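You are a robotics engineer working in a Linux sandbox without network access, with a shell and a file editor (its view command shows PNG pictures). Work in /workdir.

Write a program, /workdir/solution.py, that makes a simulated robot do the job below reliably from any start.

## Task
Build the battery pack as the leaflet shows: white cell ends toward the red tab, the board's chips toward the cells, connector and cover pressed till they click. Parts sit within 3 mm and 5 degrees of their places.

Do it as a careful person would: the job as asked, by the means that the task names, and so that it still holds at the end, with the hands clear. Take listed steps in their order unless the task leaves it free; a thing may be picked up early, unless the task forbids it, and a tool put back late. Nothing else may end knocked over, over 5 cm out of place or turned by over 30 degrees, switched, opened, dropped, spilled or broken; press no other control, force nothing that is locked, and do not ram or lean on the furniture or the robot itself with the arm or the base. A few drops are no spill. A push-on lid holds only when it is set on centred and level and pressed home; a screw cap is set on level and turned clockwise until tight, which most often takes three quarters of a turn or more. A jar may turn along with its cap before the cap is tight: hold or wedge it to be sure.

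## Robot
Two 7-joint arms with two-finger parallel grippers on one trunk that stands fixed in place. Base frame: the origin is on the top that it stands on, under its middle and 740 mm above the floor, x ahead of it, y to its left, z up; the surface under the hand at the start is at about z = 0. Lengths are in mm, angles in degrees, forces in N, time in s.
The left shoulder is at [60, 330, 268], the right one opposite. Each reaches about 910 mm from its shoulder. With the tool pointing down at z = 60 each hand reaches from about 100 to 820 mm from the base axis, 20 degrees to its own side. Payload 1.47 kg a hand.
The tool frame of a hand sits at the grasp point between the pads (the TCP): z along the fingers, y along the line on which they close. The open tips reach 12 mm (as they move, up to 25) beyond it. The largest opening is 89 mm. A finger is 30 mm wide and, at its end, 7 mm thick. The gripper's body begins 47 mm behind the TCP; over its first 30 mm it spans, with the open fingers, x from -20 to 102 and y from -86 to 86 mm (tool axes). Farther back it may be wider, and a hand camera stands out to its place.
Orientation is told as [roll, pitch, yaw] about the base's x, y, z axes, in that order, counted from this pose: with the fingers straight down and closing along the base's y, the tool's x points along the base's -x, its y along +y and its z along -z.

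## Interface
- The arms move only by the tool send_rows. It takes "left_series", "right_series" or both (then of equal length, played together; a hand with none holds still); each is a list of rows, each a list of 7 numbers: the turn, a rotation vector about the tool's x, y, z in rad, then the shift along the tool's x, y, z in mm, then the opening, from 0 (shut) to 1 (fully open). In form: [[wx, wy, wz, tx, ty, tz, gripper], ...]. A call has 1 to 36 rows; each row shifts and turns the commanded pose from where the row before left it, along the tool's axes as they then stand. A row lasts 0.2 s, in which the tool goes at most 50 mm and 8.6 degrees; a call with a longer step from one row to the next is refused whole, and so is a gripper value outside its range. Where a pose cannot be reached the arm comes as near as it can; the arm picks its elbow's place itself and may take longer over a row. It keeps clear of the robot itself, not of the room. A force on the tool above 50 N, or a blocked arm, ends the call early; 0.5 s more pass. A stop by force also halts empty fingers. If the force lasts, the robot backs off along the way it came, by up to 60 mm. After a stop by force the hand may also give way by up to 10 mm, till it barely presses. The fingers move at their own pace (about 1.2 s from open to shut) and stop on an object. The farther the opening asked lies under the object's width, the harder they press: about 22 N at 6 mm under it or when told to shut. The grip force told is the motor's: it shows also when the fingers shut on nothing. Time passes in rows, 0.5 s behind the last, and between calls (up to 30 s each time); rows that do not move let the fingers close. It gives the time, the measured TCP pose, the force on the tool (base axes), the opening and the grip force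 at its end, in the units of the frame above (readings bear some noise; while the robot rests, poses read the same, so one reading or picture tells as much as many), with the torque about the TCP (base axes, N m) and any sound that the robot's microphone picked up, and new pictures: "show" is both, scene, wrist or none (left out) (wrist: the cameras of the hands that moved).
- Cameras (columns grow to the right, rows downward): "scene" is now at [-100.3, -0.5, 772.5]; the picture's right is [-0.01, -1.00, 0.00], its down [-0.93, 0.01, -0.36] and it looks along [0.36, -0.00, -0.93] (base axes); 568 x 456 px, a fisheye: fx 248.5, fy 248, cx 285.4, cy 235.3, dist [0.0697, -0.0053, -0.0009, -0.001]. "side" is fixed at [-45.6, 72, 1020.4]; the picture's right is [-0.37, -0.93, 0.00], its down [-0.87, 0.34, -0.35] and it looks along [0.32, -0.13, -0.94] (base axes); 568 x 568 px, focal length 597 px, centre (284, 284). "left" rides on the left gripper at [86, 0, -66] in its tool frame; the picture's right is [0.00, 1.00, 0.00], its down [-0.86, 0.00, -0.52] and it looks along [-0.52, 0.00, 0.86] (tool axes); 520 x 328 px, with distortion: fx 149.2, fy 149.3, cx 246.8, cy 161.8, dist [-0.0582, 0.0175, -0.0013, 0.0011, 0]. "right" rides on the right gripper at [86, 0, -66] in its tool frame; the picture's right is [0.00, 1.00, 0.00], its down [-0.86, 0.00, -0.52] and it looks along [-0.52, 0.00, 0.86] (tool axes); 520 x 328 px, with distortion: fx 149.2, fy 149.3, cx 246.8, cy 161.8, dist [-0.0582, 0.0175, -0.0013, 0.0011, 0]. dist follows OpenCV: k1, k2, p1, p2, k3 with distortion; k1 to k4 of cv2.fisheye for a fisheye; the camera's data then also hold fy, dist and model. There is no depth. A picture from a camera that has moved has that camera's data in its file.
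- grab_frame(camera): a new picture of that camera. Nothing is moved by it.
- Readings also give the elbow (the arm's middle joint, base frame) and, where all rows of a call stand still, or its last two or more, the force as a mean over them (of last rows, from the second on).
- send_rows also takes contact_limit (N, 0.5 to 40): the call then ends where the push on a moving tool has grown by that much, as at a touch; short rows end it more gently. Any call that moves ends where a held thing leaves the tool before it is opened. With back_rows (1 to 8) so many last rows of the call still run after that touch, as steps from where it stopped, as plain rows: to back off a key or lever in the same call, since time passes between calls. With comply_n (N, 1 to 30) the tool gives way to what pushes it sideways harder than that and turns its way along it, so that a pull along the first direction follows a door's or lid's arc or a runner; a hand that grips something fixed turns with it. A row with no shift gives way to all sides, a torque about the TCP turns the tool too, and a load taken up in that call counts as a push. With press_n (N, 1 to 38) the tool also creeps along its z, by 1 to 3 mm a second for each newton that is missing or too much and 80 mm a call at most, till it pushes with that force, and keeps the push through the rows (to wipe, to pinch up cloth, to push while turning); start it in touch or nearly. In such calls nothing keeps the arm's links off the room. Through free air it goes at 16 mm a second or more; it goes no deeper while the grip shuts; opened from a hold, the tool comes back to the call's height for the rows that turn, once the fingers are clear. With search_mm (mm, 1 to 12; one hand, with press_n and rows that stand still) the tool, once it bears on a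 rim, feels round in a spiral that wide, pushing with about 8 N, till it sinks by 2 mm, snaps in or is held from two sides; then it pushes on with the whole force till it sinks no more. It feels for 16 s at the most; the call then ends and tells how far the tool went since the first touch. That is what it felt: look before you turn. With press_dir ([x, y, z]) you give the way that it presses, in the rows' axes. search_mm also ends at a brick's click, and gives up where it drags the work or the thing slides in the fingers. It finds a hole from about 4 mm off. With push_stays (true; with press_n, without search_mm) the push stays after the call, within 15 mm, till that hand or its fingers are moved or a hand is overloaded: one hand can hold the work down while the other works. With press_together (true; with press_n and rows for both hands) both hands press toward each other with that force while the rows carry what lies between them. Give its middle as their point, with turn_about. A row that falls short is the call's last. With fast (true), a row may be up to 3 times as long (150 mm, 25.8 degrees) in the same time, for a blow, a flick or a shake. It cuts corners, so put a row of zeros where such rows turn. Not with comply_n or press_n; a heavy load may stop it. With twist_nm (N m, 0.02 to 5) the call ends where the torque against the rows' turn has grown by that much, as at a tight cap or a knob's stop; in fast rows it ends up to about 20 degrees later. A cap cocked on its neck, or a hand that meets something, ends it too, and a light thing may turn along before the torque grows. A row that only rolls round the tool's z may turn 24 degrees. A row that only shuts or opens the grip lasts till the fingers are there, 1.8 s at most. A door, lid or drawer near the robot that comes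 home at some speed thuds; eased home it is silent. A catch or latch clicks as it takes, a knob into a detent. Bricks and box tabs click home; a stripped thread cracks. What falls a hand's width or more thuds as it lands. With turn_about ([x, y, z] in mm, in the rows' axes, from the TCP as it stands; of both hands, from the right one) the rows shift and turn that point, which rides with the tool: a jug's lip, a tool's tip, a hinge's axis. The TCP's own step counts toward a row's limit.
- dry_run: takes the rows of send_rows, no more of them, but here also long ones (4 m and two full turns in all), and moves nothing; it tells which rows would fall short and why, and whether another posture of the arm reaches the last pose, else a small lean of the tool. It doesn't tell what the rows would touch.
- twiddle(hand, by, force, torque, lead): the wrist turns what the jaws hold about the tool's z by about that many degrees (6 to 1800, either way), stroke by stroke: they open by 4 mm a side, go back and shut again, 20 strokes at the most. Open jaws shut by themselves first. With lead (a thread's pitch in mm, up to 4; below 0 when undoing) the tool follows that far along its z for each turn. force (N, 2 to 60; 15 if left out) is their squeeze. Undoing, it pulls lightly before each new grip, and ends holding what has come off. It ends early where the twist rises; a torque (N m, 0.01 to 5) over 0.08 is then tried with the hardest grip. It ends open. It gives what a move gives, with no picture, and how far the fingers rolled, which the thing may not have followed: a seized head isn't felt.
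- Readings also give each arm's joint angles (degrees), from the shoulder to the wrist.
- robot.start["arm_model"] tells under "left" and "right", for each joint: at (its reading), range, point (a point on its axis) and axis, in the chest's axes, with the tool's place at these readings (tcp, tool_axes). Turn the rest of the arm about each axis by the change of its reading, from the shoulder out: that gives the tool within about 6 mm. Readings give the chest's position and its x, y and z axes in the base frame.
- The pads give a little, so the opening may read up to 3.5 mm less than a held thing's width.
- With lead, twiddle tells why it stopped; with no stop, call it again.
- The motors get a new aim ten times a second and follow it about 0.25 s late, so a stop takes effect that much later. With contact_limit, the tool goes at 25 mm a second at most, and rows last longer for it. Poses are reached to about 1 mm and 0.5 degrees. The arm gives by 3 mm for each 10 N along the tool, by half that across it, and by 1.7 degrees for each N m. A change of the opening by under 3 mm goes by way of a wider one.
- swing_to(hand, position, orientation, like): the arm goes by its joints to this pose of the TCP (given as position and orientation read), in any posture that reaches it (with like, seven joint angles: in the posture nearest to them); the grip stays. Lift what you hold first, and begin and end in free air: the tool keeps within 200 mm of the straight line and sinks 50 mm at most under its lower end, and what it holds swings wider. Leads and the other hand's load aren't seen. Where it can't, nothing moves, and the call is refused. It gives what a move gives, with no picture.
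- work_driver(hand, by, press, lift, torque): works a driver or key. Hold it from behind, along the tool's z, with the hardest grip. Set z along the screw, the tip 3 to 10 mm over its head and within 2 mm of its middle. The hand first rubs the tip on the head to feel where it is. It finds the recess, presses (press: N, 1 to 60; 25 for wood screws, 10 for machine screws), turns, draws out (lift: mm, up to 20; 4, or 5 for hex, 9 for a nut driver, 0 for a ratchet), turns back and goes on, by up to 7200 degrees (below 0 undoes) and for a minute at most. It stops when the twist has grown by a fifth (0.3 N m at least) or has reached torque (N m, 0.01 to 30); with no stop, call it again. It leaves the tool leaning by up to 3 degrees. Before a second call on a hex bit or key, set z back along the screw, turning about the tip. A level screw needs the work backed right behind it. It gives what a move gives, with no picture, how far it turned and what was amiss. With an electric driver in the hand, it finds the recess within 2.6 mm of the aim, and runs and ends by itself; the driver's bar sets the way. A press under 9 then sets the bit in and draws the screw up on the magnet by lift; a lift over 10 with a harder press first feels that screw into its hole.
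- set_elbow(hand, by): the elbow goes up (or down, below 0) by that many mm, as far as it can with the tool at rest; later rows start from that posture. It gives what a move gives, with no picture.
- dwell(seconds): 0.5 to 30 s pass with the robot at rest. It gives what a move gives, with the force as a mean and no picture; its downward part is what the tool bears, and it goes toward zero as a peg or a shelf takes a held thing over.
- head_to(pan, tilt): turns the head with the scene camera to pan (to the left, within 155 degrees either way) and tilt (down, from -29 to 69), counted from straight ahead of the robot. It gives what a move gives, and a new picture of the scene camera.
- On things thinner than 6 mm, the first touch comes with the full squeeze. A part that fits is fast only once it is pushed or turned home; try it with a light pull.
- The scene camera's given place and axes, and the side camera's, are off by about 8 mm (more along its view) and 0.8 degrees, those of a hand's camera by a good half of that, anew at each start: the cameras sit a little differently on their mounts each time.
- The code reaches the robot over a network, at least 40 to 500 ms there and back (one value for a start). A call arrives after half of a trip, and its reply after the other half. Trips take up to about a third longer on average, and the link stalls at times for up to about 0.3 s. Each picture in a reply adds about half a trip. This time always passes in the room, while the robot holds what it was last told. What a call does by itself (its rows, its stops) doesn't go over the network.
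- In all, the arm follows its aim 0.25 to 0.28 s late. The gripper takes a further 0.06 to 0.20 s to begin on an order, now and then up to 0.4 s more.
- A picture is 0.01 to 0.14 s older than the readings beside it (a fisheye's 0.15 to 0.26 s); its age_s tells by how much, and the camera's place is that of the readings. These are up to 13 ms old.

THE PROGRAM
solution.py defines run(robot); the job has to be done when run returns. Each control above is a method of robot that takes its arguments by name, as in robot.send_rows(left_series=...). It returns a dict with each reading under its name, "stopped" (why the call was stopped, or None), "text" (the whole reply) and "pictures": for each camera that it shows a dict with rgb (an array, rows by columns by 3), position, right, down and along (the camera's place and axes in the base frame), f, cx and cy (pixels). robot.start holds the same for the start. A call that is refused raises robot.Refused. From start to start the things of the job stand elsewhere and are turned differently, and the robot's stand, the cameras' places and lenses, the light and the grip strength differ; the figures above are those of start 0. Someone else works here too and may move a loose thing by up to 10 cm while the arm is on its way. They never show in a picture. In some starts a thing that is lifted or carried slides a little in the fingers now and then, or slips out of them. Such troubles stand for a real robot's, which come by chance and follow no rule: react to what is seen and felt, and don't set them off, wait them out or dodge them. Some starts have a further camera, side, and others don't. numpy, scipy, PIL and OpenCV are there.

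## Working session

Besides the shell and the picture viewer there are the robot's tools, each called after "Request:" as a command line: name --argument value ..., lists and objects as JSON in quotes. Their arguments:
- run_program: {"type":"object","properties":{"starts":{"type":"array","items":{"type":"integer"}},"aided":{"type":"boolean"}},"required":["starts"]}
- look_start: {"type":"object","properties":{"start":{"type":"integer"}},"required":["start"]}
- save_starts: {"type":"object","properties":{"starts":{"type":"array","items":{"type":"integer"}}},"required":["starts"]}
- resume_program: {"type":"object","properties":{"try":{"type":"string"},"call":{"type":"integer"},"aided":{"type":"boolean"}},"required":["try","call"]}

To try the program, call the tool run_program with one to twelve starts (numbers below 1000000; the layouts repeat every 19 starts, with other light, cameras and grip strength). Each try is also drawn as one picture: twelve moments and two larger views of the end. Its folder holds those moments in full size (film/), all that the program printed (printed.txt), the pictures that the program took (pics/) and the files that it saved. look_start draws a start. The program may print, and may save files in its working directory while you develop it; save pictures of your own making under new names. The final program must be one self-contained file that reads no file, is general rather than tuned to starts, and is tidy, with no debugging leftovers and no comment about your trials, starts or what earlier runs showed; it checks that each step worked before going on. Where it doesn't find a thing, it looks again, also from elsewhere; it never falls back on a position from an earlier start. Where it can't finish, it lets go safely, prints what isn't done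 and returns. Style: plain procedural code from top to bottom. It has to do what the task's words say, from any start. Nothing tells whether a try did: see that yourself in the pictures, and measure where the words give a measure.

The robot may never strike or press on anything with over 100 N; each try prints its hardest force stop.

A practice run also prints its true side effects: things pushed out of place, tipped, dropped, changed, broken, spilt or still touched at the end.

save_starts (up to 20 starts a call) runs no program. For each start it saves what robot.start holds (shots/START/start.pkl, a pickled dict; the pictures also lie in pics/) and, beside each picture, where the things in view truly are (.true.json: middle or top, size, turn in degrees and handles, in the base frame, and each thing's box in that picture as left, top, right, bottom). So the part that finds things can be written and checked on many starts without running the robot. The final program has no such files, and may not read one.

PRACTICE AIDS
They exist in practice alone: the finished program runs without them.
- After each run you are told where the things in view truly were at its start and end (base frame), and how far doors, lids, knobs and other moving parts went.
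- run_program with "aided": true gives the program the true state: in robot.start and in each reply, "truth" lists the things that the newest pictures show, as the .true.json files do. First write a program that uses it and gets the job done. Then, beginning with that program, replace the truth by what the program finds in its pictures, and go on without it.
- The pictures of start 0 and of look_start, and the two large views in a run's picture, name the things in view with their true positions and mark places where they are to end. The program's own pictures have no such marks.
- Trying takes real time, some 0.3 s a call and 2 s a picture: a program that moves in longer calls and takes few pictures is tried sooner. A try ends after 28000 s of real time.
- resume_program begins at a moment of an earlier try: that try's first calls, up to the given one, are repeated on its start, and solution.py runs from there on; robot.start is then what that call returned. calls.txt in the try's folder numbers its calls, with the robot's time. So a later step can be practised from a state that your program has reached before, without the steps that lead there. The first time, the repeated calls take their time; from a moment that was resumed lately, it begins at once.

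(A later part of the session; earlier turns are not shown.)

```bash
cd /workdir/dev; cat src/b_move.py src/d_plan.py
```

```text
# ---------------------------------------------------------------- moving

class Setback(Exception):
    """A step did not work; it may be tried again."""


class Failure(Exception):
    """The job cannot be finished."""


def call(control, **arguments):
    NOW['reply'] = getattr(NOW['robot'], control)(**arguments)
    heard = str(NOW['reply'].get('heard'))
    NOW['clicks'] += heard.count('snap') + heard.count('click') - heard.count('pop')
    return NOW['reply']


def tool(hand):
    pose = shift(*NOW['reply'][hand + '_position'])
    pose[:3, :3] = Rotation.from_euler('xyz', NOW['reply'][hand + '_orientation'], degrees=True).as_matrix()
    return pose @ DOWN


def width(hand):
    return NOW['reply'][hand + '_width']


def send(hand, steps, **options):
    gripper = min(1., (OPENING[hand] + 0.5) / 89) if OPENING[hand] else 0.
    reply = call('send_rows', **{hand + '_series': [[*map(float, step), gripper] for step in steps]}, **options)
    if reply['stopped']:
        AIM[hand] = tool(hand)
    return reply


def move(hand, pose, step=20, **options):
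    """Go straight to a pose. Tells whether the move ran to its end."""
    start, vector = AIM[hand], turn_between(AIM[hand], pose)
    count = min(max(1, math.ceil(apart(start, pose) / step), math.ceil(np.linalg.norm(vector) / 6)), 36)
    offset = (pose[:3, 3] - start[:3, 3]) / count
    steps = [(*np.radians(vector / count), *offset @ (start @ twist(vector * i / count))[:3, :3]) for i in range(count)]
    whole = not send(hand, steps, **options)['stopped'] and apart(tool(hand), pose) < 6
    AIM[hand] = pose if whole else tool(hand)
    return whole


def line_up(hand, pose):
    """Come down to a pose, making up for how far the arm lags sideways. Tells whether it got there."""
    if not move(hand, shift(z=5) @ pose):
        return False
    AIM[hand] = at_height(shift(*tool(hand)[:3, 3] - AIM[hand][:3, 3]) @ AIM[hand], AIM[hand][2, 3])
    return move(hand, pose)


def set_opening(hand, opening):
    if opening != OPENING[hand]:
        OPENING[hand] = opening
        send(hand, np.zeros((1, 6)))


def rise(hand, height):
    """Go straight up, gently at first."""
    if AIM[hand][2, 3] < height - 25:
        move(hand, shift(z=12) @ AIM[hand], step=5)
    if AIM[hand][2, 3] < height - 2:
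        move(hand, at_height(AIM[hand], height))


def stops_between(hand, start, goal):
    """Postures that may serve on the way: raised ones, plain ones and a scatter of others."""
    stops = [start, goal]
    for posture, height in itertools.product((start, goal), (40, 130)):
        stops.append(nearest_posture(hand, shift(z=height) @ links(hand, posture)[0, 3], posture))
    for posture in np.linspace(start, goal, 3):
        place = links(hand, posture)[0, 3, :2, 3]
        bearing = heading((place[0] - SHOULDER[0], -SIDE[hand] * place[1] - SHOULDER[1]))
        stops += [np.array([bearing, lean, 0, 125, 0, 55 - lean, posture[6]]) for lean in (10, -15)]
    scatter = np.linspace(start, goal, 150) + RANDOM.normal((0, -10, 0, -15, 0, 0, 0), 22, (150, 7))
    return np.array([stop for stop in stops if stop is not None] + list(scatter[in_range(scatter)]))


def route(hand, goal, direct):
    """The shortest chain of postures that leads to the goal through free air."""
    def gaps(postures):
        return gaps_of(hand, postures, OPENING[hand], HELD.get(hand), posture_of(OTHER[hand]))

    def clear(postures):
        away = np.abs(postures[:, None] - ends).max(-1)[..., None]
        return np.all(gaps(postures) >= np.minimum((25, 10, 14), (end_gaps - 3 + away / 4).min(1)), 1)

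    ends = np.array([posture_of(hand), goal])
    end_gaps = gaps(ends)
    if end_gaps[1].min() < -3:
        return []
    stops = stops_between(hand, *ends)
    stops = stops[clear(stops)]
    poses = links(hand, stops)[:, 3]
    spans = np.abs(stops[:, None] - stops).max(-1) + 30 + 100 * (1 + poses[:, 2, 2])
    spans[0, 1] *= direct
    checked = set()
    for _ in range(500):
        before = dijkstra(spans, indices=0, return_predecessors=True)[1]
        if before[1] < 0:
            break
        chain = [1]
        while chain[0]:
            chain.insert(0, before[chain[0]])
        for a, b in zip(chain, chain[1:]):
            leg = np.linspace(stops[a], stops[b], int(np.abs(stops[a] - stops[b]).max() / 4) + 3)
            if (a, b) not in checked and not np.all(clear(leg)):
                spans[a, b] = spans[b, a] = 0
                break
            checked.add((a, b))
        else:
            return stops[chain[1:]]
    return []


def swing(hand, posture):
    """Turn the joints evenly to a posture, in parts where the tool would stray far from the straight line."""
    postures = np.linspace(posture_of(hand), posture, 11)
    poses = links(hand, postures)[:, 3]
    path, pose = poses[:, :3, 3], poses[-1]
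    stray = np.linalg.norm(path - np.linspace(path[0], path[-1], 11), axis=1).max()
    if stray > 150 or path[:, 2].min() < min(path[0, 2], path[-1, 2]) - 35:
        swing(hand, postures[5])
        return swing(hand, posture)
    angles = Rotation.from_matrix((pose @ DOWN)[:3, :3]).as_euler('xyz', degrees=True)
    reply = call('swing_to', hand=hand, position=pose[:3, 3].tolist(), orientation=angles.tolist(),
                 like=posture.tolist())
    AIM[hand] = tool(hand) if reply['stopped'] else pose
    if reply['stopped']:
        raise Setback(f'the {hand} arm was stopped on its way: {reply["stopped"]}')


def travel(hand, goal):
    """Swing the arm to a posture by a way that is clear."""
    for attempt in range(4):
        if np.abs(posture_of(hand) - goal).max() < 1:
            return
        with contextlib.suppress(NOW['robot'].Refused):
            chain = route(hand, goal, attempt == 0)
            for posture in chain:
                swing(hand, posture)
            if len(chain):
                return
    BARRED.append((hand, goal))
    raise Setback(f'the {hand} arm finds no way')


def park(hand):
    if np.abs(posture_of(hand) - PARKED)[:6].max() > 5:
        rise(hand, HOVER)
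        travel(hand, np.r_[PARKED[:6], np.clip(posture_of(hand)[6], -120, 120)])


def use(hand):
    """Make this the working hand, with the other one out of its way."""
    park(OTHER[hand])
    NOW['hand'] = hand


# ---------------------------------------------------------------- planning

def approach(hand, pose, opening, skip=(), load=None):
    """The cost of coming down on a tool pose and the posture above it; None if it cannot be done."""
    spheres = hand_spheres(opening)
    points, radii = apply(pose, spheres[:, :3]), spheres[:, 3]
    if min(room_gap(points, radii).min(), body_gap(points, radii).min(), table_gap(points, radii, skip).min() + 1) < 0:
        return None
    postures = postures_for(hand, pose)
    postures = postures[in_range(postures)]
    postures = postures[np.argsort(strain(hand, postures))]
    for batch in (postures[:3], postures[3:40]):
        if not len(batch):
            break
        gaps = gaps_of(hand, batch, opening, load, skip=skip)
        costs = strain(hand, batch) + np.maximum((15, 20, 0.8) - gaps, 0) @ (0.4, 0.5, 5)
        costs[np.any(gaps < (0, 0, -1), 1)] = np.inf
        for i in np.argsort(costs)[:3]:
            if costs[i] == np.inf or (len(batch) == 3 and gaps[i, 1] < 10):
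                break
            above = nearest_posture(hand, at_height(pose, max(HOVER, pose[2, 3])), batch[i])
            if above is not None and np.abs(above - batch[i]).max() < 25:
                if np.all(gaps_of(hand, above, opening)[0, :2] > 0):
                    return costs[i], above
    return None


def grip_of(across, height, opening, lean=0, along=0, roll=0):
    """A grip from above, as the tool's pose in the thing's frame."""
    start, end = turn('z', across) @ shift(x=along), shift(z=height) @ DOWN
    return {'pose': start @ turn('x', roll) @ turn('y', lean) @ end, 'upright': start @ end, 'opening': opening,
            'cost': abs(lean) / 6 + abs(along) / 12 + abs(roll) / 5}


def fitting_grips(kind, leans=(0,)):
    """The grips with which a part can go to its seat."""
    across, height, opening = GRIP[kind][:3]
    return [grip_of(across + flip, height, opening, lean) for lean in leans for flip in (0, 180)]


def fetching_grips(kind):
    """The grips with which a part can be put elsewhere on the table."""
    if kind != 'cell':
        return fitting_grips(kind)
    return fitting_grips(kind, (0, 20, -20, 40, -40)) + [
        grip_of(flip, 21.5, 28, lean, along, roll) for flip in (0, 180) for along in (0, 27, -27)
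        for lean, roll in ((0, 0), (20, 0), (-20, 0), (40, 0), (-40, 0), (0, 12), (0, -12))]


def pick_ways(things, grips):
    """The ways to pick one of these things up, the best first."""
    ways = []
    for thing, hand, grip in itertools.product(things, HANDS, grips):
        found = approach(hand, thing['pose'] @ grip['pose'], grip['opening'], [thing])
        if found:
            cost = found[0] + grip['cost'] + (hand != NOW['hand'])
            ways.append({'thing': thing, 'hand': hand, 'grip': grip, 'above': found[1], 'cost': cost})
    return sorted(ways, key=lambda way: way['cost'])


def seat_way(hand, grip, seat, shell):
    """The best way to bring a part to its seat: the cost, the posture above it, the tool in the shell's frame."""
    kind, middle, yaws = seat
    ways = []
    for yaw in yaws:
        local = level(*middle, yaw) @ grip
        found = approach(hand, shell @ local, GRIP[kind][3], THINGS)
        if found:
            ways.append((*found, local))
    return min(ways, key=lambda way: way[0], default=None)


def direct_way(things, seat, leans=(0,)):
    """The best way for one hand to take one of these things straight to the seat."""
    best = {'cost': math.inf}
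    for way in pick_ways(things, fitting_grips(seat[0], leans)):
        if way['cost'] >= best['cost']:
            break
        found = seat_way(way['hand'], way['grip']['upright'], seat, of_kind('shell')[0]['pose'])
        if found and way['cost'] + found[0] < best['cost']:
            best = {**way, 'cost': way['cost'] + found[0]}
    return best


def shell_is_handy(pose):
    """Whether both hands reach the outermost seats of a shell at this pose with ease."""
    for seat, hand in itertools.product((SEATS[0], SEATS[3], SEATS[-2]), HANDS):
        found = seat_way(hand, fitting_grips(seat[0])[0]['pose'], seat, pose)
        if not found or found[0] > 9:
            return False
    return True


def free_spots(thing, margin):
    """Poses on the open table at which a thing has room, the nearest first."""
    size, pose = np.array(SIZE[thing['kind']]), thing['pose']
    rim = np.array([(x, y, 0) for x in np.linspace(-0.5, 0.5, int(size[0] / 20) + 3) * size[0]
                    for y in np.linspace(-0.5, 0.5, 3) * size[1]])
    if thing['kind'] == 'shell':
        rim = np.vstack([rim, [(134, y, 0) for y in (-15, 15)], [(x, 47, 0) for x in (40, 60, 80)]])
    places = table_grid(range(180, 500, 20), range(-400, 401, 20), size[2] / 2).reshape(-1, 3)
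    spots = []
    for yaw in range(-90, 91, 15 if thing['kind'] == 'shell' else 45):
        axes = turn('z', heading(pose[:3, 0]) + yaw)
        points = places[:, None] + apply(axes, rim)
        gaps = np.minimum(room_gap(points, 50), body_gap(points, 70))
        for other in THINGS:
            if other is not thing:
                for box in boxes_of(other):
                    gaps = np.minimum(gaps, box_gap(points, *box))
        spots += [(np.linalg.norm(place - pose[:3, 3]) + abs(yaw), shift(*place) @ axes)
                  for place in places[gaps.min(1) > margin]]
    return [spot for _, spot in sorted(spots, key=lambda pair: pair[0])]


def nearest_way(hand, choices, like):
    """Of some tool poses in free air, each with a cost of its own, the posture that is easiest to take."""
    ways = []
    for cost, pose in choices:
        found = approach(hand, pose, OPENING[hand], load=HELD.get(hand))
        if found and found[0] < 12:
            ways.append((cost + found[0] + np.abs(found[1] - like).max() / 50, found[1]))
    return min(ways, key=lambda way: way[0], default=(0, None))[1]


def lookout(hand, point, distance):
    """A posture from which the hand's camera sees a point of the table from about this far, or None."""
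    choices = []
    for yaw, lean in itertools.product(range(0, 360, 45), (0, 20)):
        pose = level(*point, 0, yaw) @ turn('y', lean) @ DOWN
        pose = pose @ shift(*-(MOUNT[hand][:3, 3] + distance * np.array([-0.34, 0, 0.94])))
        sight = np.linspace(apply(pose, MOUNT[hand][:3, 3]), (*point, 10), 12)
        if pose[2, 3] > 60 and body_gap(sight, 15).min() > 0:
            choices.append((lean / 20, pose))
    return nearest_way(hand, choices, posture_of(hand))
```

```bash
cd /workdir/dev; cat src/c_see.py
```

```text
# ---------------------------------------------------------------- pictures

def project(view, points):
    """The column and row at which points are seen."""
    x, y, z = np.moveaxis(apply(inverse(view['pose']), points), -1, 0)
    lens, radius = view['lens'], np.hypot(x, y) + 1e-9
    k = lens['dist']
    if lens['model'] == 'fisheye':
        angle = np.arctan2(radius, z)
        x, y = np.array([x, y]) * angle * np.polyval([*k[::-1], 1], angle ** 2) / radius
    else:
        x, y = np.array([x, y]) / np.maximum(z, radius / 3)
        square = x * x + y * y
        scale = np.polyval([k[4], k[1], k[0], 1], square) + 2 * (k[2] * y + k[3] * x)
        x, y = x * scale + k[3] * square, y * scale + k[2] * square
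    return np.stack([lens['f'] * x + lens['cx'], lens['fy'] * y + lens['cy']], -1)


def sample(view, image, points):
    """The values of an image at the places where points are seen."""
    pixels = project(view, points)
    return map_coordinates(image, [pixels[..., 1], pixels[..., 0]], order=1, mode='nearest')


def hidden(view, points, boxes=()):
    """Whether lines of sight miss the picture or the table, or meet the robot or one of the boxes."""
    eye, pixels = view['pose'][:3, 3], project(view, points)
    rays = (points - eye) / np.linalg.norm(points - eye, axis=-1, keepdims=True) + 1e-9
    ground = eye[:2] - rays[..., :2] * eye[2] / np.minimum(rays[..., 2:], -1e-3)
    out = np.any((pixels < 3) | (pixels > np.array(view['rgb'].shape[1::-1]) - 4), -1)
    out |= np.any((ground < (ROOM['back'], ROOM['right'])) | (ground > (ROOM['front'], ROOM['left'])), -1)
    for *centre, radius in view['spheres']:
        out |= rays @ (centre - eye) > math.sqrt(max(np.sum((centre - eye) ** 2) - radius ** 2, 0))
    for pose, size in [*view['boxes'], *boxes]:
        local, start = rays @ pose[:3, :3], (pose[:3, 3] - eye) @ pose[:3, :3]
        half = np.sign(local) * np.array(size) / 2
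        out |= np.maximum(((start - half) / local).max(-1), 0) < ((start + half) / local).min(-1)
    return out


def table_grid(xs, ys, z=0.):
    return np.stack(np.broadcast_arrays(np.array(xs)[:, None], np.array(ys), z), -1).astype(float)


def colour_layers(view):
    """For each colour, how sure it is that a pixel has it. Colours are judged against that of the table."""
    def ramp(values, low, high):
        return np.clip((values - low) / (high - low), 0, 1)

    red, green, blue = np.moveaxis(np.log(cv2.GaussianBlur(view['rgb'], (0, 0), 0.6) + 8), -1, 0)
    tints = np.array([blue - red, green - (red + blue) / 2, (red + green + blue) / 3])
    points = table_grid(range(-50, 500, 15), range(-500, 500, 15))
    points = points[~hidden(view, points)]
    if len(points) > 150:
        values = np.array([sample(view, tint, points) for tint in tints])
        TINT[view['camera']] = np.median(values[:, values[0] > np.percentile(values[0], 75) - 0.2], 1)
    blueness, greenness, light = tints - TINT[view['camera']][:, None, None]
    layers = {'green': ramp(greenness, 0.12, 0.28), 'red': ramp(-blueness, 0.7, 1.0) * ramp(-greenness, 0.1, 0.25),
              'navy': ramp(blueness, 0.15, 0.35) * ramp(-light, 0.2, 0.5)}
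    rest = np.clip(1 - sum(layers.values()), 0, 1)
    grey = rest * np.maximum(ramp(-blueness, 0.15, 0.3), ramp(-light, 1.0, 1.3))
    layers.update(table=rest - grey, pale=grey * ramp(light, -0.6, -0.25), dark=grey * ramp(-light, 0.25, 0.6))
    return layers


def view_of(camera, picture):
    """A picture with what is needed to measure in it: the camera's pose, what blocks its sight, the colours."""
    spheres = [(SHOULDER[0], side * SHOULDER[1], z, 70) for side in (1, -1) for z in range(0, 280, 45)]
    spheres += [(x, side * SHOULDER[1], z, radius) for side in (1, -1) for x, z, radius in ((-15, 20, 35), (60, 300, 90))]
    spheres += [(-z / 8, 0, z, 62 if z < 150 else 45) for z in range(0, 400, 50)]
    boxes = []
    for hand in HANDS:
        centres, radii = arm_spheres(hand, posture_of(hand), width(hand))
        count = len(ARM_SPHERES) - 3 if hand == camera else len(radii)
        spheres += [(*centre, radius + 8) for centre, radius in zip(centres[0, :count], radii) if radius > 9]
        tip, half = tip_reach(width(hand)), width(hand) / 2
        boxes += [(tool(hand) @ shift(0, side * (half + y), tip - z), size) for side in (1, -1)
                  for y, z, size in ((5, 20, (34, 14, 44)), (14, 45, (36, 32, 40)), (28, 66, (46, 60, 40)))]
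        boxes += [(tool(hand) @ shift(0, 0, -100), (80, 170, 108))]
        if hand in HELD:
            boxes += [(tool(hand) @ HELD[hand][1], np.add(SIZE[HELD[hand][0]['kind']], 5))]
    given = shift(*picture['position'])
    given[:3, :3] = Rotation.from_matrix(np.array([picture['right'], picture['down'], picture['along']]).T).as_matrix()
    carrier = tool(camera) if camera in HANDS else given
    MOUNT.setdefault(camera, inverse(carrier) @ given)
    view = {'camera': camera, 'carrier': carrier, 'pose': carrier @ MOUNT[camera], 'lens': picture,
            'rgb': picture['rgb'].astype(np.float32), 'spheres': np.array(spheres), 'boxes': boxes}
    view['layers'] = colour_layers(view)
    return view


# ---------------------------------------------------------------- finding things roughly, by their colours

def layer(view, names):
    return sum(view['layers'][name] for name in names.split())


def stencil(patches, yaw, offsets):
    """The weights that each patch of a pattern, and the rim around them all, gives to a map of the table."""
    points, step = table_grid(offsets, offsets), offsets[1] - offsets[0]
    gaps = [box_gap(points, turn('z', yaw) @ shift(x, y), (length, breadth, 999))
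            for _, _, x, y, length, breadth in patches]
    areas = [np.clip(0.5 - gap / step, 0, 1) for gap in gaps] + [np.abs(np.min(gaps, 0) - 10) < 5]
    return [(area / area.sum()).astype(np.float32) for area in areas]


def matches(view, kind, centre, radius, boxes):
    """Where a picture's colours fit the look of a kind of thing, the best place first.

    Each match has a score from -1 to 1, a pose, and whether the picture tells which way round the thing lies.
    """
    patches, rim = LOOKS[kind]
    extent = max(math.hypot(abs(x) + length / 2, abs(y) + breadth / 2) for *_, x, y, length, breadth in patches)
    step = 4 if kind in FIXTURES else 2
    reach = int((extent + 15) / step)
    offsets = np.arange(-reach, reach + 1) * step
    ends = np.clip(np.add(centre, [[-radius], [radius]]), (ROOM['back'], ROOM['right']), (ROOM['front'], ROOM['left']))
    points = table_grid(*(np.arange(low + offsets[0], high + offsets[-1] + 1, step) for low, high in ends.T),
                        SIZE[kind][2] / 2)
    seen = ~hidden(view, points, boxes) / sum(weight for _, weight, *_ in [*patches, rim])
    maps = [(weight * (2 * sample(view, layer(view, names), points) - 1) * seen).astype(np.float32)
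            for names, weight, *_ in [*patches, rim]]
    yaws = np.arange(-8, 9, 4) if kind == 'leaflet' else np.arange(0, 360, 4 if extent > 50 else 12)
    scores = np.array([sum(cv2.matchTemplate(colour, area, cv2.TM_CCORR)
                           for colour, area in zip(maps, stencil(patches, yaw, offsets))) for yaw in yaws])
    best, places, found = scores.max(0), points[reach:-reach, reach:-reach], []
    while best.max() > 0.3 and len(found) < (8 if kind == 'cell' else 3):
        i, j = np.unravel_index(np.argmax(best), best.shape)
        k = np.argmax(scores[:, i, j])
        pose = level(*places[i, j], yaws[k])
        found.append((best[i, j], pose, best[i, j] > scores[k - len(yaws) // 2, i, j] + 0.06))
        best[box_gap(places, pose, SIZE[kind]) < 5] = -1
    return found


# ---------------------------------------------------------------- placing things exactly, by their outlines

def box_corners(pose, size):
    return apply(pose, np.array(list(itertools.product((-0.5, 0.5), repeat=3))) * size)


def outline(eye, corners):
    """Points on the outline of a convex solid as it is seen from an eye, and the outward directions there."""
    hull = ConvexHull(np.vstack([corners, eye]))
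    points, normals = [np.zeros((0, 3))], [np.zeros((0, 3))]
    for face, normal in zip(hull.simplices, hull.equations[:, :3]):
        ends = corners[face[face < len(corners)]]
        if len(ends) == 2:
            points.append(np.linspace(*ends, max(int(math.dist(*ends) / 1.5), 1) + 2)[1:-1])
            normals.append(np.tile(normal, (len(points[-1]), 1)))
    return np.vstack(points), np.vstack(normals)


def sleeve_outline(eye, pose):
    """The same for the green sleeve of a cell: its two flanks and the near halves of its two rims."""
    _, y, z = apply(inverse(pose), eye)
    around = np.r_[np.repeat((-1, 1), 30), np.tile(np.linspace(-0.6, 0.6, 12), 2)]
    angles = math.atan2(z, y) + around * math.acos(min(9 / math.hypot(y, z), 1))
    along = np.r_[np.tile(np.linspace(-30, 18, 30), 2), np.repeat((-32.5, 20.5), 12)]
    radial = np.c_[0 * angles, np.cos(angles), np.sin(angles)]
    points, normals = apply(pose, 9 * radial + np.outer(along, (1, 0, 0))), radial @ pose[:3, :3].T
    rims = np.cross(np.cross(np.outer(along[60:], pose[:3, 0]), normals[60:]), points[60:] - eye)
    normals[60:] = rims / np.linalg.norm(rims, axis=1, keepdims=True)
    return points, normals


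def edge_marks(view, thing, reach, boxes):
    """Points of a thing's outline, each with the plane through the camera in which the picture shows it.

    The planes are scaled so that a point's distance from its plane comes out in pixels; NaN where no edge shows.
    """
    pose, eye, cell = thing['pose'], view['pose'][:3, 3], thing['kind'] == 'cell'
    own, points, normals = boxes_of(thing), [], []
    for i, box in enumerate(own[:2 if thing['kind'] == 'shell' else 1]):
        point, normal = sleeve_outline(eye, pose) if cell else outline(eye, box_corners(*box))
        free = ~hidden(view, point, [(at, np.add(size, 3)) for at, size in own[:i] + own[i + 1:]] + boxes)
        points, normals = points + list(point[free]), normals + list(normal[free])
    if len(points) < 10:
        return np.zeros((0, 3)), np.zeros((0, 3))
    points, normals = np.array(points), np.array(normals)
    pixel = 1 / np.linalg.norm(project(view, points + normals) - project(view, points), axis=1)[:, None]
    reach = np.maximum(reach / pixel, 1.5)
    offsets = np.arange(-int(reach.max()) - 3, int(reach.max()) + 3.1, 0.25)
    line = points[:, None] + (offsets * pixel)[..., None] * normals[:, None]
    shade = gaussian_filter1d(sample(view, view['rgb'] @ ((1, -2, 1) if cell else (-1, 0, 1)), line), 2, order=1)
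    behind = sample(view, layer(view, 'table pale dark' if cell else 'table'), line)
    change = np.roll(behind, -9, 1) - np.roll(behind, 9, 1)
    peaks = (shade > np.roll(shade, 1, 1)) & (shade >= np.roll(shade, -1, 1)) & (change > 0.25) & (abs(offsets) < reach)
    row, best = np.arange(len(points)), np.argmax(peaks * shade, 1).clip(1, len(offsets) - 2)
    before, peak, after = (shade[row, best + i] for i in (-1, 0, 1))
    offset = offsets[best] + 0.125 * (before - after) / np.minimum(before - 2 * peak + after, -1e-9)
    offset[~peaks[row, best]] = np.nan
    rays = points - eye
    planes = normals / pixel - offset[:, None] * rays / np.sum(rays ** 2, 1)[:, None]
    return apply(inverse(pose), points), planes @ view['pose'][:3, :3]


def fit(views, thing, reaches, calibrate=False):
    """Shift and turn a thing on the table till its outline fits the pictures; the camera's mount, too, if asked.

    Tells for each picture the share of the outline that fits, and how many points hold the less certain direction.
    """
    def errors(change):
        change = np.r_[change, np.zeros(10 - len(change))]
        pose, mount = thing['pose'] @ level(*change[:2], 0, change[2]), twist(change[3:6], change[6:9])
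        return [np.sum(apply(inverse(view['pose'] @ mount) @ pose, points) * planes, 1) + change[9]
                for view, (points, planes) in zip(views, marks)]

    boxes = screens(thing['kind'])
    for reach in reaches:
        marks = [edge_marks(view, thing, reach, boxes) for view in views]
        shown = np.isfinite(np.concatenate(errors([])))
        if shown.sum() < 10:
            return [0] * len(views), 0
        change = least_squares(lambda change: np.r_[np.concatenate(errors(change))[shown], change / 10],
                               np.zeros(10 if calibrate else 3), loss='cauchy', f_scale=0.25 + reach / 10).x
        fitting = [np.abs(error) < 0.8 for error in errors(change)]
        thing['pose'] = thing['pose'] @ level(*change[:2], 0, change[2])
        for view in views if calibrate else ():
            view['pose'] = view['pose'] @ twist(change[3:6], change[6:9])
    normals = np.vstack([planes[fits] @ view['pose'][:2, :3].T for view, (_, planes), fits in zip(views, marks, fitting)])
    normals /= np.linalg.norm(normals, axis=1, keepdims=True)
    return [(fits.sum() + 3) / (len(fits) + 3) for fits in fitting], np.linalg.eigvalsh(normals.T @ normals)[0]


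# ---------------------------------------------------------------- keeping track of things

def forget(thing):
    THINGS[:] = [other for other in THINGS if other is not thing]


def screens(kind, margin=1.5):
    """The boxes of what may hide a kind of thing or be mistaken for it."""
    boxes = [box for thing in THINGS if thing['kind'] != kind for box in boxes_of(thing)
             if kind != 'cell' or thing['kind'] == 'leaflet' or box[1] is SIZE['cell']]
    return [(pose, np.add(size, 2 * margin)) for pose, size in boxes]


def laid_down(view, kind, pose):
    """Slide a sighting along the line of sight till it rests on what lies there."""
    eye, place = view['pose'][:3, 3], pose[:3, 3]
    tops = [SIZE[thing['kind']][2] for thing in THINGS if kind not in FIXTURES and thing['kind'] in FIXTURES
            and box_gap(place, thing['pose'], (*SIZE[thing['kind']][:2], 99)) < 0]
    height = max(tops, default=0) + SIZE[kind][2] / 2
    return shift(*(eye - place) * (height - place[2]) / (eye[2] - place[2])) @ pose


def track(views, thing, reaches=(8, 4, 1), least=0.5):
    """Fit a thing's outline near its known pose. Tells whether that worked; if not, the pose stays."""
    trial = dict(thing)
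    shares, hold = fit(views, trial, reaches)
    if min(shares) < least or hold < 3:
        return False
    thing.update(pose=trial['pose'], rough=views[0]['camera'] not in HANDS)
    return True


def cap_score(view, pose):
    """How much the place of a cell's cap looks like one: pale, and lighter than what is beside it."""
    facing = pose @ turn('x', heading(apply(inverse(pose), view['pose'][:3, 3])[1:]) - 90)
    cap = apply(facing, table_grid((24, 27, 30), (-6, -3, 0, 3, 6), 8))
    beside = apply(facing, table_grid((24, 27, 30), (-12, 12)))
    light = np.log(view['rgb'].mean(-1) + 8)
    score = sample(view, light + 2 * layer(view, 'pale'), cap).mean() - sample(view, light, beside).mean()
    return 2 if hidden(view, cap).any() else score


def sightings(view, kind, centre, radius):
    """The things of a kind that a picture shows about a place, each with whether it could be placed exactly."""
    found = []
    for score, pose, decided in matches(view, kind, centre, radius, screens(kind)):
        known = min(of_kind(kind), key=lambda thing: apart(thing['pose'], pose), default=None)
        if known and not decided and kind != 'cell' and known['pose'][:3, 0] @ pose[:3, 0] < 0:
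            pose = pose @ turn('z', 180)
        thing = {'kind': kind, 'pose': laid_down(view, kind, pose), 'rough': True}
        fitted = track([view], thing, (16, 8, 4, 1) if kind in FIXTURES else (8, 4, 1))
        reverse = thing['pose'] @ level(-12, 0, 0, 180)
        if kind == 'cell' and cap_score(view, reverse) > cap_score(view, thing['pose']):
            thing['pose'] = reverse
        if (fitted or score > 0.65) and not any(overlap(thing, other) for other, _ in found):
            found.append((thing, fitted))
        if found and kind != 'cell':
            break
    return found


def overlap(thing, other):
    return box_gap(other['pose'][:3, 3], thing['pose'], np.add(SIZE[thing['kind']], (0, 10, 99))) < 0


def notice(view, kind, centre, radius):
    """Bring what is known of a kind of thing in line with a picture. Returns the things that were placed exactly."""
    stale, exact = of_kind(kind), []
    for sighting, fitted in sightings(view, kind, centre, radius):
        same = [thing for thing in stale if kind != 'cell' or overlap(sighting, thing)]
        stale = [thing for thing in stale if not any(thing is other for other in same)]
        for twin in same[1:]:
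            forget(twin)
        if not same:
            THINGS.append(sighting)
        elif fitted or same[0]['rough'] or not overlap(sighting, same[0]):
            same[0].update(sighting)
        exact += (same or [sighting])[:1] * fitted
    for thing in stale:
        points = apply(thing['pose'], np.linspace((-0.5, 0, 0), (0.5, 0, 0), 7) * SIZE[kind])
        if math.dist(thing['pose'][:2, 3], centre) < radius - 15 and not hidden(view, points, screens(kind)).any():
            forget(thing)
    return exact


def measure_table(view):
    """Find the table's edges, erring inward; walls stand along the right one and the front one."""
    xs, ys = np.arange(-400, 1000, 4), np.arange(-1000, 1000, 4)
    points = table_grid(xs, ys)
    blue = (sample(view, layer(view, 'table'), points) > 0.5) & ~hidden(view, points)
    blue = cv2.morphologyEx(blue.astype(np.uint8), cv2.MORPH_OPEN, np.ones((9, 9), np.uint8))
    xs, ys = xs[blue.sum(1) > 25], ys[blue.sum(0) > 20]
    ROOM.update(back=xs[0] + 20, front=xs[-1] - 20, right=ys[0] + 20, left=ys[-1] - 20)
```

```bash
cd /workdir/dev; cat src/e_job.py; cat z_dev.py
```

```text
# ---------------------------------------------------------------- looking

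def look(hand):
    return view_of(hand, send(hand, np.zeros((1, 6)), show='wrist')['pictures'][hand])


def survey():
    """Look over the table with the head's camera, and measure the table."""
    ROOM.update(back=-400, front=1000, right=-1000, left=1000)
    view = view_of('scene', call('head_to', pan=0, tilt=69)['pictures']['scene'])
    measure_table(view)
    return view


def look_down_on(point):
    """A view of a point of the table from well above, by whichever hand can; None if neither can."""
    first = NOW['hand'] if HELD else 'left' if point[1] > 0 else 'right'
    for hand in [first] if HELD else [first, OTHER[first]]:
        posture = lookout(hand, point, 280)
        if posture is not None:
            with contextlib.suppress(Setback):
                use(hand)
                travel(hand, posture)
                return look(hand)
    return None


def missing(kind):
    """How many things of a kind are not accounted for."""
    count = sum(not thing['rough'] for thing in of_kind(kind)) + sum(thing['kind'] == kind for thing, _ in HELD.values())
    count += sum(part[0] == kind for load in LOAD.values() for part in load)
    return max(sum(seat[0] == kind for seat in SEATS), 1) - count


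def search(kinds, near=None):
    """Look from place to place, first about where a thing last was, till nothing of these kinds is missing."""
    points = [(400, -80), (380, -350), (150, -440), (120, -130), (120, 130), (150, 440), (400, 350), (400, 80)]
    if near is not None:
        points = [near + offset for offset in ((0, 0), (-80, 0), (0, 100), (0, -100))] + sorted(
            points, key=lambda point: math.dist(point, near))
    for point in points:
        wanted = [kind for kind in kinds if missing(kind) > 0]
        view = look_down_on(point) if wanted else None
        for kind in wanted if view else ():
            notice(view, kind, point, 250)


def the(kind):
    if not of_kind(kind):
        search([kind])
    if not of_kind(kind):
        raise Failure(f'the {kind} is not to be found')
    return of_kind(kind)[0]


def lose_sight(thing):
    """Look for a thing that is not where it was."""
    forget(thing)
    search([thing['kind']], thing['pose'][:2, 3])
    raise Setback(f'the {thing["kind"]} was not where it was last seen')


def look_closely(hand, thing):
    """Place a thing exactly, and what lies next to it. A fixture also has to fit the view that was kept of it."""
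    view, kind, place = look(hand), thing['kind'], thing['pose'][:3, 3]
    for other in THINGS:
        if other is not thing and min(box_gap(place, *box) for box in boxes_of(other)) < 80:
            track([view], other, (4, 1))
    if kind in FIXTURES:
        found = track([*thing.get('views', ()), view], thing)
    else:
        found = any(other is thing for other in notice(view, kind, place[:2], 130))
    if not found:
        lose_sight(thing)
    return view


def look_at_whole(hand, thing, like):
    """Go to where the camera sees all of the shell or cover, in a posture like the given one, and place it exactly."""
    stand = at_height(thing['pose'], HOVER)
    choices = [(0, stand @ turn('z', yaw) @ DOWN @ shift(-45)) for yaw in (90, -90)]
    choices += [(3, stand @ turn('z', yaw) @ DOWN @ shift(25, y)) for yaw in (0, 180) for y in (85, -85)]
    posture = nearest_way(hand, choices, like)
    thing['views'] = []
    if posture is not None:
        carry(hand, posture)
        thing['views'] = [look_closely(hand, thing)]


def calibrate(hand):
    """Find how the camera sits on the hand, from pictures of the shell from all sides."""
    use(hand)
    shell, postures = the('shell'), []
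    for yaw, x, z, lean, roll in ((90, 45, 78, 0, 0), (45, 0, 130, 20, 0), (0, -30, 78, 0, 0), (315, 0, 90, 0, 20),
                                  (270, 0, 78, 0, 0), (225, 0, 130, 20, 0), (180, -30, 78, 0, 0), (135, 0, 90, 0, -20)):
        pose = shell['pose'] @ turn('z', yaw) @ shift(x, 0, z - 6) @ turn('y', lean) @ turn('x', roll) @ DOWN
        found = approach(hand, pose, OPENING[hand])
        postures += [found[1]] if found and found[0] < 7 else []
    views = []
    for posture in sorted(postures, key=lambda posture: -posture[6] * np.sign(posture_of(hand)[6])):
        with contextlib.suppress(Setback):
            travel(hand, posture)
            views.append(look(hand))
    if len(views) < 4:
        raise Setback(f'the {hand} camera got too few pictures of the shell')
    trial = dict(shell)
    shares, hold = fit(views, trial, (18, 12, 6, 3, 1, 1), calibrate=True)
    if min(shares) < 0.55 or hold < 50:
        lose_sight(shell)
    shell.update(pose=trial['pose'], rough=False)
    MOUNT[hand] = inverse(views[0]['carrier']) @ views[0]['pose']
    return views


# ---------------------------------------------------------------- handling

def lower(hand, pose, limit):
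    """Go down gently till the pose is reached or something pushes back. Tells how far from it the tool stopped."""
    move(hand, pose, step=3, contact_limit=limit)
    return apart(tool(hand), pose)


def press(hand, force):
    """Press down with a steady force. Tells the TCP's height then."""
    send(hand, np.zeros((5, 6)), press_n=force)
    AIM[hand] = at_height(AIM[hand], tool(hand)[2, 3] - 0.45 * force)
    return tool(hand)[2, 3]


def check_held(hand):
    """Make sure that what the hand should hold is still there."""
    if hand in HELD:
        thing, pose = HELD[hand]
        if width(hand) < max(np.abs(pose[1, :3]) @ SIZE[thing['kind']] - 6, 0.7):
            del HELD[hand]
            thing['pose'] = tool(hand) @ pose
            NOW['lost'] = thing
            raise Setback(f'the {thing["kind"]} is not in the hand')


def carry(hand, posture):
    try:
        travel(hand, posture)
    finally:
        check_held(hand)


def grip_and_lift(hand, thing, pose):
    """Shut the fingers on a thing that has this pose in the tool frame, and lift it."""
    set_opening(hand, 0)
    forget(thing)
    thing['views'] = []
    HELD[hand] = thing, pose
    check_held(hand)
    rise(hand, HOVER)
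    check_held(hand)


def pick(way, upright=False):
    """Look at a thing from close by, grip it and lift it."""
    hand, thing, grip = way['hand'], way['thing'], way['grip']
    use(hand)
    set_opening(hand, grip['opening'])
    before = thing['pose']
    if thing['kind'] in FIXTURES:
        look_at_whole(hand, thing, way['above'])
    travel(hand, way['above'])
    if 'slot' in thing:
        look_closely(hand, the('holder'))
        thing['pose'] = the('holder')['pose'] @ level(*thing['slot'][1], thing['slot'][2])
    else:
        look_closely(hand, thing)
    pose = thing['pose'] @ grip['pose']
    if apart(before, thing['pose']) > 12 or np.linalg.norm(turn_between(before, thing['pose'])) > 15:
        raise Setback(f'the {thing["kind"]} lies otherwise than it seemed')
    if approach(hand, pose, grip['opening'], [thing]) is None:
        raise Setback(f'there is no room for the fingers at the {thing["kind"]}')
    if not line_up(hand, shift(z=21) @ pose) or lower(hand, pose, 6) > 3:
        BARRED.append((hand, way['above']))
        raise Setback(f'the fingers did not get down to the {thing["kind"]}')
    if 'slot' in thing:
        LOAD['holder'].remove(thing['slot'])
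    grip_and_lift(hand, thing, inverse(grip['upright' if upright else 'pose']))


def check_cell(hand):
    """See at which finger the white end of a held cell is."""
    view, (thing, pose) = look(hand), HELD[hand]
    check_held(hand)
    near = apply(tool(hand) @ pose, [0, 0, 0])
    near += 9 * (view['pose'][:3, 3] - near) / math.dist(view['pose'][:3, 3], near)
    along = np.outer(np.arange(24, 30), (tool(hand) @ pose)[:3, 0])
    if sample(view, layer(view, 'green'), near + along).sum() > sample(view, layer(view, 'green'), near - along).sum():
        HELD[hand] = thing, pose @ turn('z', 180)


def let_go(hand, opening):
    thing, pose = HELD.pop(hand)
    thing['pose'] = tool(hand) @ pose
    set_opening(hand, opening)
    return thing


def spot_way(hand, thing, grip, opening, margin, suits=lambda spot: True):
    """A way to put a thing on a free spot that suits: the posture above it and the tool's pose there, or None."""
    for spot in free_spots(thing, margin)[:400]:
        found = approach(hand, spot @ grip, opening, [thing])
        if found and found[0] < 9 and suits(spot):
            return found[1], spot @ grip
    return None


def set_down(hand, spot, opening):
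    """Carry the held thing to a spot and leave it there."""
    carry(hand, spot[0])
    move(hand, shift(z=18) @ spot[1])
    lower(hand, shift(z=-2) @ spot[1], 4)
    check_held(hand)
    thing = let_go(hand, opening)
    thing['pose'] = level(*thing['pose'][:2, 3], SIZE[thing['kind']][2] / 2, heading(thing['pose'][:3, 0]))
    thing.pop('slot', None)
    THINGS.append(thing)
    rise(hand, HOVER)


def put_aside(way, margin, suits):
    """Take a thing to a free spot of the table that suits. Tells whether there is one."""
    hand, grip = way['hand'], way['grip']
    spot = spot_way(hand, way['thing'], grip['pose'], grip['opening'], margin, suits)
    if spot:
        pick(way)
        set_down(hand, spot, grip['opening'])
    return bool(spot)


def put_away(hand):
    """Lay down whatever the hand holds."""
    thing, pose = HELD[hand]
    thing['pose'], opening = tool(hand) @ pose, min(width(hand) + 12, 88)
    for margin in (30, 8):
        spot = spot_way(hand, thing, inverse(pose), opening, margin)
        if spot:
            return set_down(hand, spot, opening)
    raise Setback(f'there is no room to lay the {thing["kind"]} down')


# ---------------------------------------------------------------- building

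def fetch(seat):
    """Get a part for a seat into a hand that can put it in; an awkward one is first put where that is easy."""
    kind = seat[0]
    if kind != 'cover' and not the('shell').get('views'):
        look_at_whole(NOW['hand'], the('shell'), posture_of(NOW['hand']))
    things = of_kind(kind) + [{'kind': kind, 'pose': the('holder')['pose'] @ level(*slot[1], slot[2]), 'slot': slot}
                              for slot in LOAD['holder'] if slot[0] == kind]
    if not things:
        search([kind])
        raise Setback(f'no {kind} is at hand')
    way = direct_way(things, seat)
    if kind == 'cell' and way['cost'] > 6:
        way = direct_way(things, seat, (0, 15, -15, 30, -30, 45, -45))
    if way['cost'] > 14:
        for other in pick_ways([thing for thing in things if 'slot' not in thing], fetching_grips(kind))[:1]:
            if other['cost'] < way['cost'] - 5 and put_aside(
                    other, 40, lambda spot: direct_way([{'kind': kind, 'pose': spot}], seat)['cost'] < 10):
                return
    if way['cost'] == math.inf:
        BARRED.clear()
        lose_sight(the('holder') if 'slot' in things[0] else things[0])
    pick(way, upright=True)
    if kind == 'cell':
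        check_cell(way['hand'])


def lay_cell(hand, seat, pose):
    """Let a cell down between its plates as far as the fingers go, let it drop home and see that it lies right."""
    line_up(hand, shift(z=24) @ pose)
    if lower(hand, shift(z=12.3) @ pose, 6) > 4:
        raise Setback('something is in the way of the cell')
    check_held(hand)
    cell = let_go(hand, GRIP['cell'][3])
    rise(hand, HOVER)
    home = cell['pose'] = the('shell')['pose'] @ shift(*seat[1])
    if not track([look(hand)], cell, (4, 1)) or apart(cell['pose'], home) > 3.5:
        NOW['lost'] = cell
        raise Setback('the cell did not drop into its bay')


def slot_in(hand, kind, pose, clicks):
    """Push the held part down into its seat, a little to the sides if it rides on a rim."""
    for x, y in ((0, 0), (0, 1), (0, -1), (1.5, 0), (-1.5, 0), (3, 0), (-3, 0)):
        line_up(hand, shift(z=20 if kind == 'cover' else 14) @ pose @ shift(x, y))
        check_held(hand)
        lower(hand, shift(z=-6) @ pose @ shift(x, y), 8)
        short = press(hand, 18 if kind == 'cover' else 6) - pose[2, 3]
        check_held(hand)
        if NOW['clicks'] > clicks or (kind != 'cover' and abs(short) < (3 if kind == 'connector' else 5)):
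            return
        if short < 0:
            break
    raise Setback(f'the {kind} does not go into its seat')


def press_home(hand, seat, clicks):
    """Press on a part with shut fingers. Tells how far its top stands above where it should be, and if it holds."""
    kind, middle, _ = seat
    top = (the('shell')['pose'] @ shift(*middle))[2, 3] + SIZE[kind][2] / 2
    pose = at_height(AIM[hand], top + tip_reach(0))
    move(hand, shift(z=13) @ pose)
    set_opening(hand, 0)
    lower(hand, shift(z=-5) @ pose, 4)
    for force in (6, 14, 24, 34) if kind in ('connector', 'cover') else (5, 14):
        excess = press(hand, force) - pose[2, 3]
        home = NOW['clicks'] > clicks if kind in ('connector', 'cover') else excess < 1.5
        if home or not -2.5 < excess < 5:
            break
    move(hand, shift(z=13) @ pose, step=5)
    return excess, home


def insert(hand, seat):
    """Look at the shell, put the held part into its seat and make sure that it is home."""
    kind, (thing, held), shell, clicks = seat[0], HELD[hand], the('shell'), NOW['clicks']
    way = seat_way(hand, inverse(held), seat, shell['pose'])
    if way is None:
        put_away(hand)
        raise Setback(f'the {hand} hand cannot put the {kind} in')
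    if not shell.get('views'):
        look_at_whole(hand, shell, way[1])
    carry(hand, way[1])
    look_closely(hand, shell)
    pose = shell['pose'] @ way[2]
    shell['views'] = []
    move(hand, at_height(pose, HOVER))
    check_held(hand)
    if kind == 'cell':
        return lay_cell(hand, seat, pose)
    slot_in(hand, kind, pose, clicks)
    released = AIM[hand]
    let_go(hand, GRIP[kind][3])
    excess, home = press_home(hand, seat, clicks)
    if excess < -2.5:
        NOW['lost'] = thing
        raise Setback(f'the {kind} is not in its seat')
    if not home:
        set_opening(hand, GRIP[kind][3] + 3)
        lower(hand, released, 6)
        grip_and_lift(hand, thing, held)
        raise Setback(f'the {kind} did not go home')
    rise(hand, HOVER)


def fill(seat):
    """Fill one seat."""
    for _ in range(4):
        if HELD:
            insert(next(iter(HELD)), seat)
            LOAD['shell'].append((*seat[:2], seat[2][0]))
            return
        fetch(seat)
    raise Setback(f'no {seat[0]} came to hand')


def recover():
    """After a setback, raise the hands and look for a part that got away."""
    for hand in HANDS:
        rise(hand, HOVER)
        check_held(hand)
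    thing = NOW.pop('lost', None)
    if thing and 'slot' in thing and math.dist(thing['pose'][:2, 3], (the('holder')['pose'] @ shift(*thing['slot'][1]))[:2, 3]) < 10 and thing['pose'][2, 3] > 16:
        LOAD['holder'].append(thing['slot'])
    elif thing and thing['kind'] in LOOKS:
        search([thing['kind']], thing['pose'][:2, 3])


def persist(step, *arguments):
    """Do a step, and again after each setback; a part that keeps failing is laid down and taken anew."""
    for attempt in range(20):
        try:
            if attempt:
                recover()
            if attempt % 4 == 3 and HELD:
                put_away(next(iter(HELD)))
            return step(*arguments)
        except Setback as setback:
            reason = setback
    raise Failure(str(reason))


def park_both():
    for hand in HANDS:
        park(hand)


def make_room():
    """Move the shell out onto the open table if the hands cannot work well where it lies."""
    shell = the('shell')
    if not shell_is_handy(shell['pose']):
        for way in pick_ways([shell], fitting_grips('shell'))[:2]:
            if put_aside(way, 12, shell_is_handy):
                break


def prepare():
    """Find out how the room and the things stand, and how the cameras sit."""
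    survey()
    for hand in HANDS:
        view_of(hand, NOW['robot'].start['pictures'][hand])
    persist(park_both)
    view = survey()
    for kind in FIXTURES:
        notice(view, kind, (0, 0), 1000)
    search(['shell'], the('shell')['pose'][:2, 3])
    if not shell_is_handy(the('shell')['pose']):
        search(LOOSE)
        persist(make_room)
    track([view for hand in HANDS for view in persist(calibrate, hand)], the('leaflet'), (32, 16, 8, 4, 1), least=0)
    for thing in THINGS:
        thing['rough'] = thing['kind'] not in ('shell', 'leaflet')
    search(LOOSE)


def run(robot):
    NOW.update(robot=robot, reply=robot.start, hand='right', clicks=0)
    LOAD.update(holder=list(SLOTS), shell=[])
    for hand in HANDS:
        AIM[hand], OPENING[hand] = tool(hand), 88.5
    try:
        prepare()
        for seat in SEATS:
            persist(fill, seat)
    except Failure as failure:
        print(f'Stopped: {failure}. Not built in:', ', '.join(seat[0] for seat in SEATS[len(LOAD['shell']):]))
    for hand in HANDS:
        with contextlib.suppress(Setback):
            rise(hand, HOVER)
            if hand in HELD:
                put_away(hand)
            park(hand)


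# ---------------------------------------------------------------- development only
import pickle, time
np.set_printoptions(linewidth=200, precision=1, suppress=True)
LOG = open('log.txt', 'w')
def log(*a):
    print('%6.1f' % NOW['reply']['t'], *a, file=LOG, flush=True)
COUNT=[0]
_view_of=view_of
def view_of(camera,picture):
    COUNT[0]+=1; r=NOW['reply']
    pickle.dump({'pic':picture,'truth':r.get('truth'),'read':{k:v for k,v in r.items() if k not in('pictures','text','truth')},'cam':camera,'held':{h:(v[0]['kind'],v[1]) for h,v in HELD.items()},
      'state':pickle.dumps(([{k:v for k,v in t.items() if k!='views'} for t in THINGS],LOAD,ROOM,MOUNT,TINT,HELD,AIM,OPENING,BARRED))},open('%03d_%s.pkl'%(COUNT[0],camera),'wb'))
    return _view_of(camera,picture)
_call=call
def call(control,**a):
    try: r=_call(control,**a)
    except NOW['robot'].Refused as e:
        log('REFUSED',control,str(e)[:150],np.array(a.get('like',0)),posture_of(a.get('hand','left'))); raise
    if control=='swing_to':
        d=np.abs(posture_of(a['hand'])-a['like']).max()
        if d>3 or r['stopped']: log('  swing off',d,np.array(a['like']),posture_of(a['hand']),r['stopped'])
    elif r['stopped'] and 'contact_limit' not in a: log('  STOP',r['stopped'])
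    if r.get('heard'): log('  heard',r['heard'])
    return r
_move=move
def move(hand,pose,**k):
    q=posture_of(hand); d=apart(AIM[hand],pose); ok=_move(hand,pose,**k); e=apart(tool(hand),pose)
    if (e>3 and not NOW['reply']['stopped'] and 'press_n' not in k) or np.abs(posture_of(hand)-q).max()>8+d/3: log('  move err %.1f d %.0f'%(e,d),q,posture_of(hand))
    return ok
_travel=travel
def travel(hand,goal):
    try: _travel(hand,goal)
    except Setback:
        log('  no travel',hand,posture_of(hand),goal,gaps_of(hand,[posture_of(hand),goal],OPENING[hand],HELD.get(hand),posture_of(OTHER[hand])).ravel()); raise
class Setback(Exception):
    def __init__(s,m): super().__init__(m); log('SETBACK',m,'#%d'%COUNT[0])
def pp(P): return '(%.1f %.1f %.1f|%.1f)'%(*P[:3,3],heading(P[:3,0]))
_fit=fit
def fit(views,thing,reaches,calibrate=False):
    b=thing['pose']; r=_fit(views,thing,reaches,calibrate)
    log('    fit #%d'%COUNT[0],thing['kind'],pp(thing['pose']),'d',pp(inverse(b)@thing['pose']),(np.array(r[0])*100).astype(int),'%.0f'%r[1]); return r
def wrap_log(name,show):
    f=globals()[name]
    def g(*a,**k):
        r=f(*a,**k); log(name,show(r,*a,**k)); return r
    globals()[name]=g
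def pre_log(name,show):
    f=globals()[name]
    def g(*a,**k):
        log(name,show(*a,**k)); return f(*a,**k)
    globals()[name]=g
wrap_log('press',lambda r,h,f:'%g N -> z %.1f F %s'%(f,r,NOW['reply'][h+'_wrist_force']))
wrap_log('press_home',lambda r,h,s,c:'%s %.1f %s'%(s[0],*r))
wrap_log('lower',lambda r,h,p,l:'z %.1f of %.1f %s'%(tool(h)[2,3],p[2,3],bool(NOW['reply']['stopped'])))
wrap_log('search',lambda r,k,n=None:str({x:missing(x) for x in k if missing(x)})+' '+' '.join(t['kind'][:2]+'(%.0f,%.0f)'%tuple(t['pose'][:2,3]) for t in THINGS if t['kind'] in k))
wrap_log('measure_table',lambda r,v:str({k:int(x) for k,x in ROOM.items()}))
pre_log('pick',lambda w,upright=False:'%s %s cost %.1f grip %.1f %s %s'%(w['thing']['kind'],w['hand'],w['cost'],w['grip']['cost'],pp(w['thing']['pose']),w['above']))
pre_log('set_down',lambda h,s,o:pp(s[1]))
wrap_log('fill',lambda r,s:'DONE %d %s'%(len(LOAD['shell']),s[0]))

_recover=recover
def recover():
    t=NOW.get('lost'); n=len(LOAD['holder']); _recover()
    if t and t['kind'] in('plate','board') and len(LOAD['holder'])==n:
        log('LOSTPART',t['kind'],pp(t['pose'])); look_down_on(t['pose'][:2,3]); raise Failure('lost part')
_persist=persist
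def persist(step,*a):
    try: return _persist(step,*a)
    except Failure as e:
        log('FAILURE',e)
        if step is not fill or HELD: raise
```

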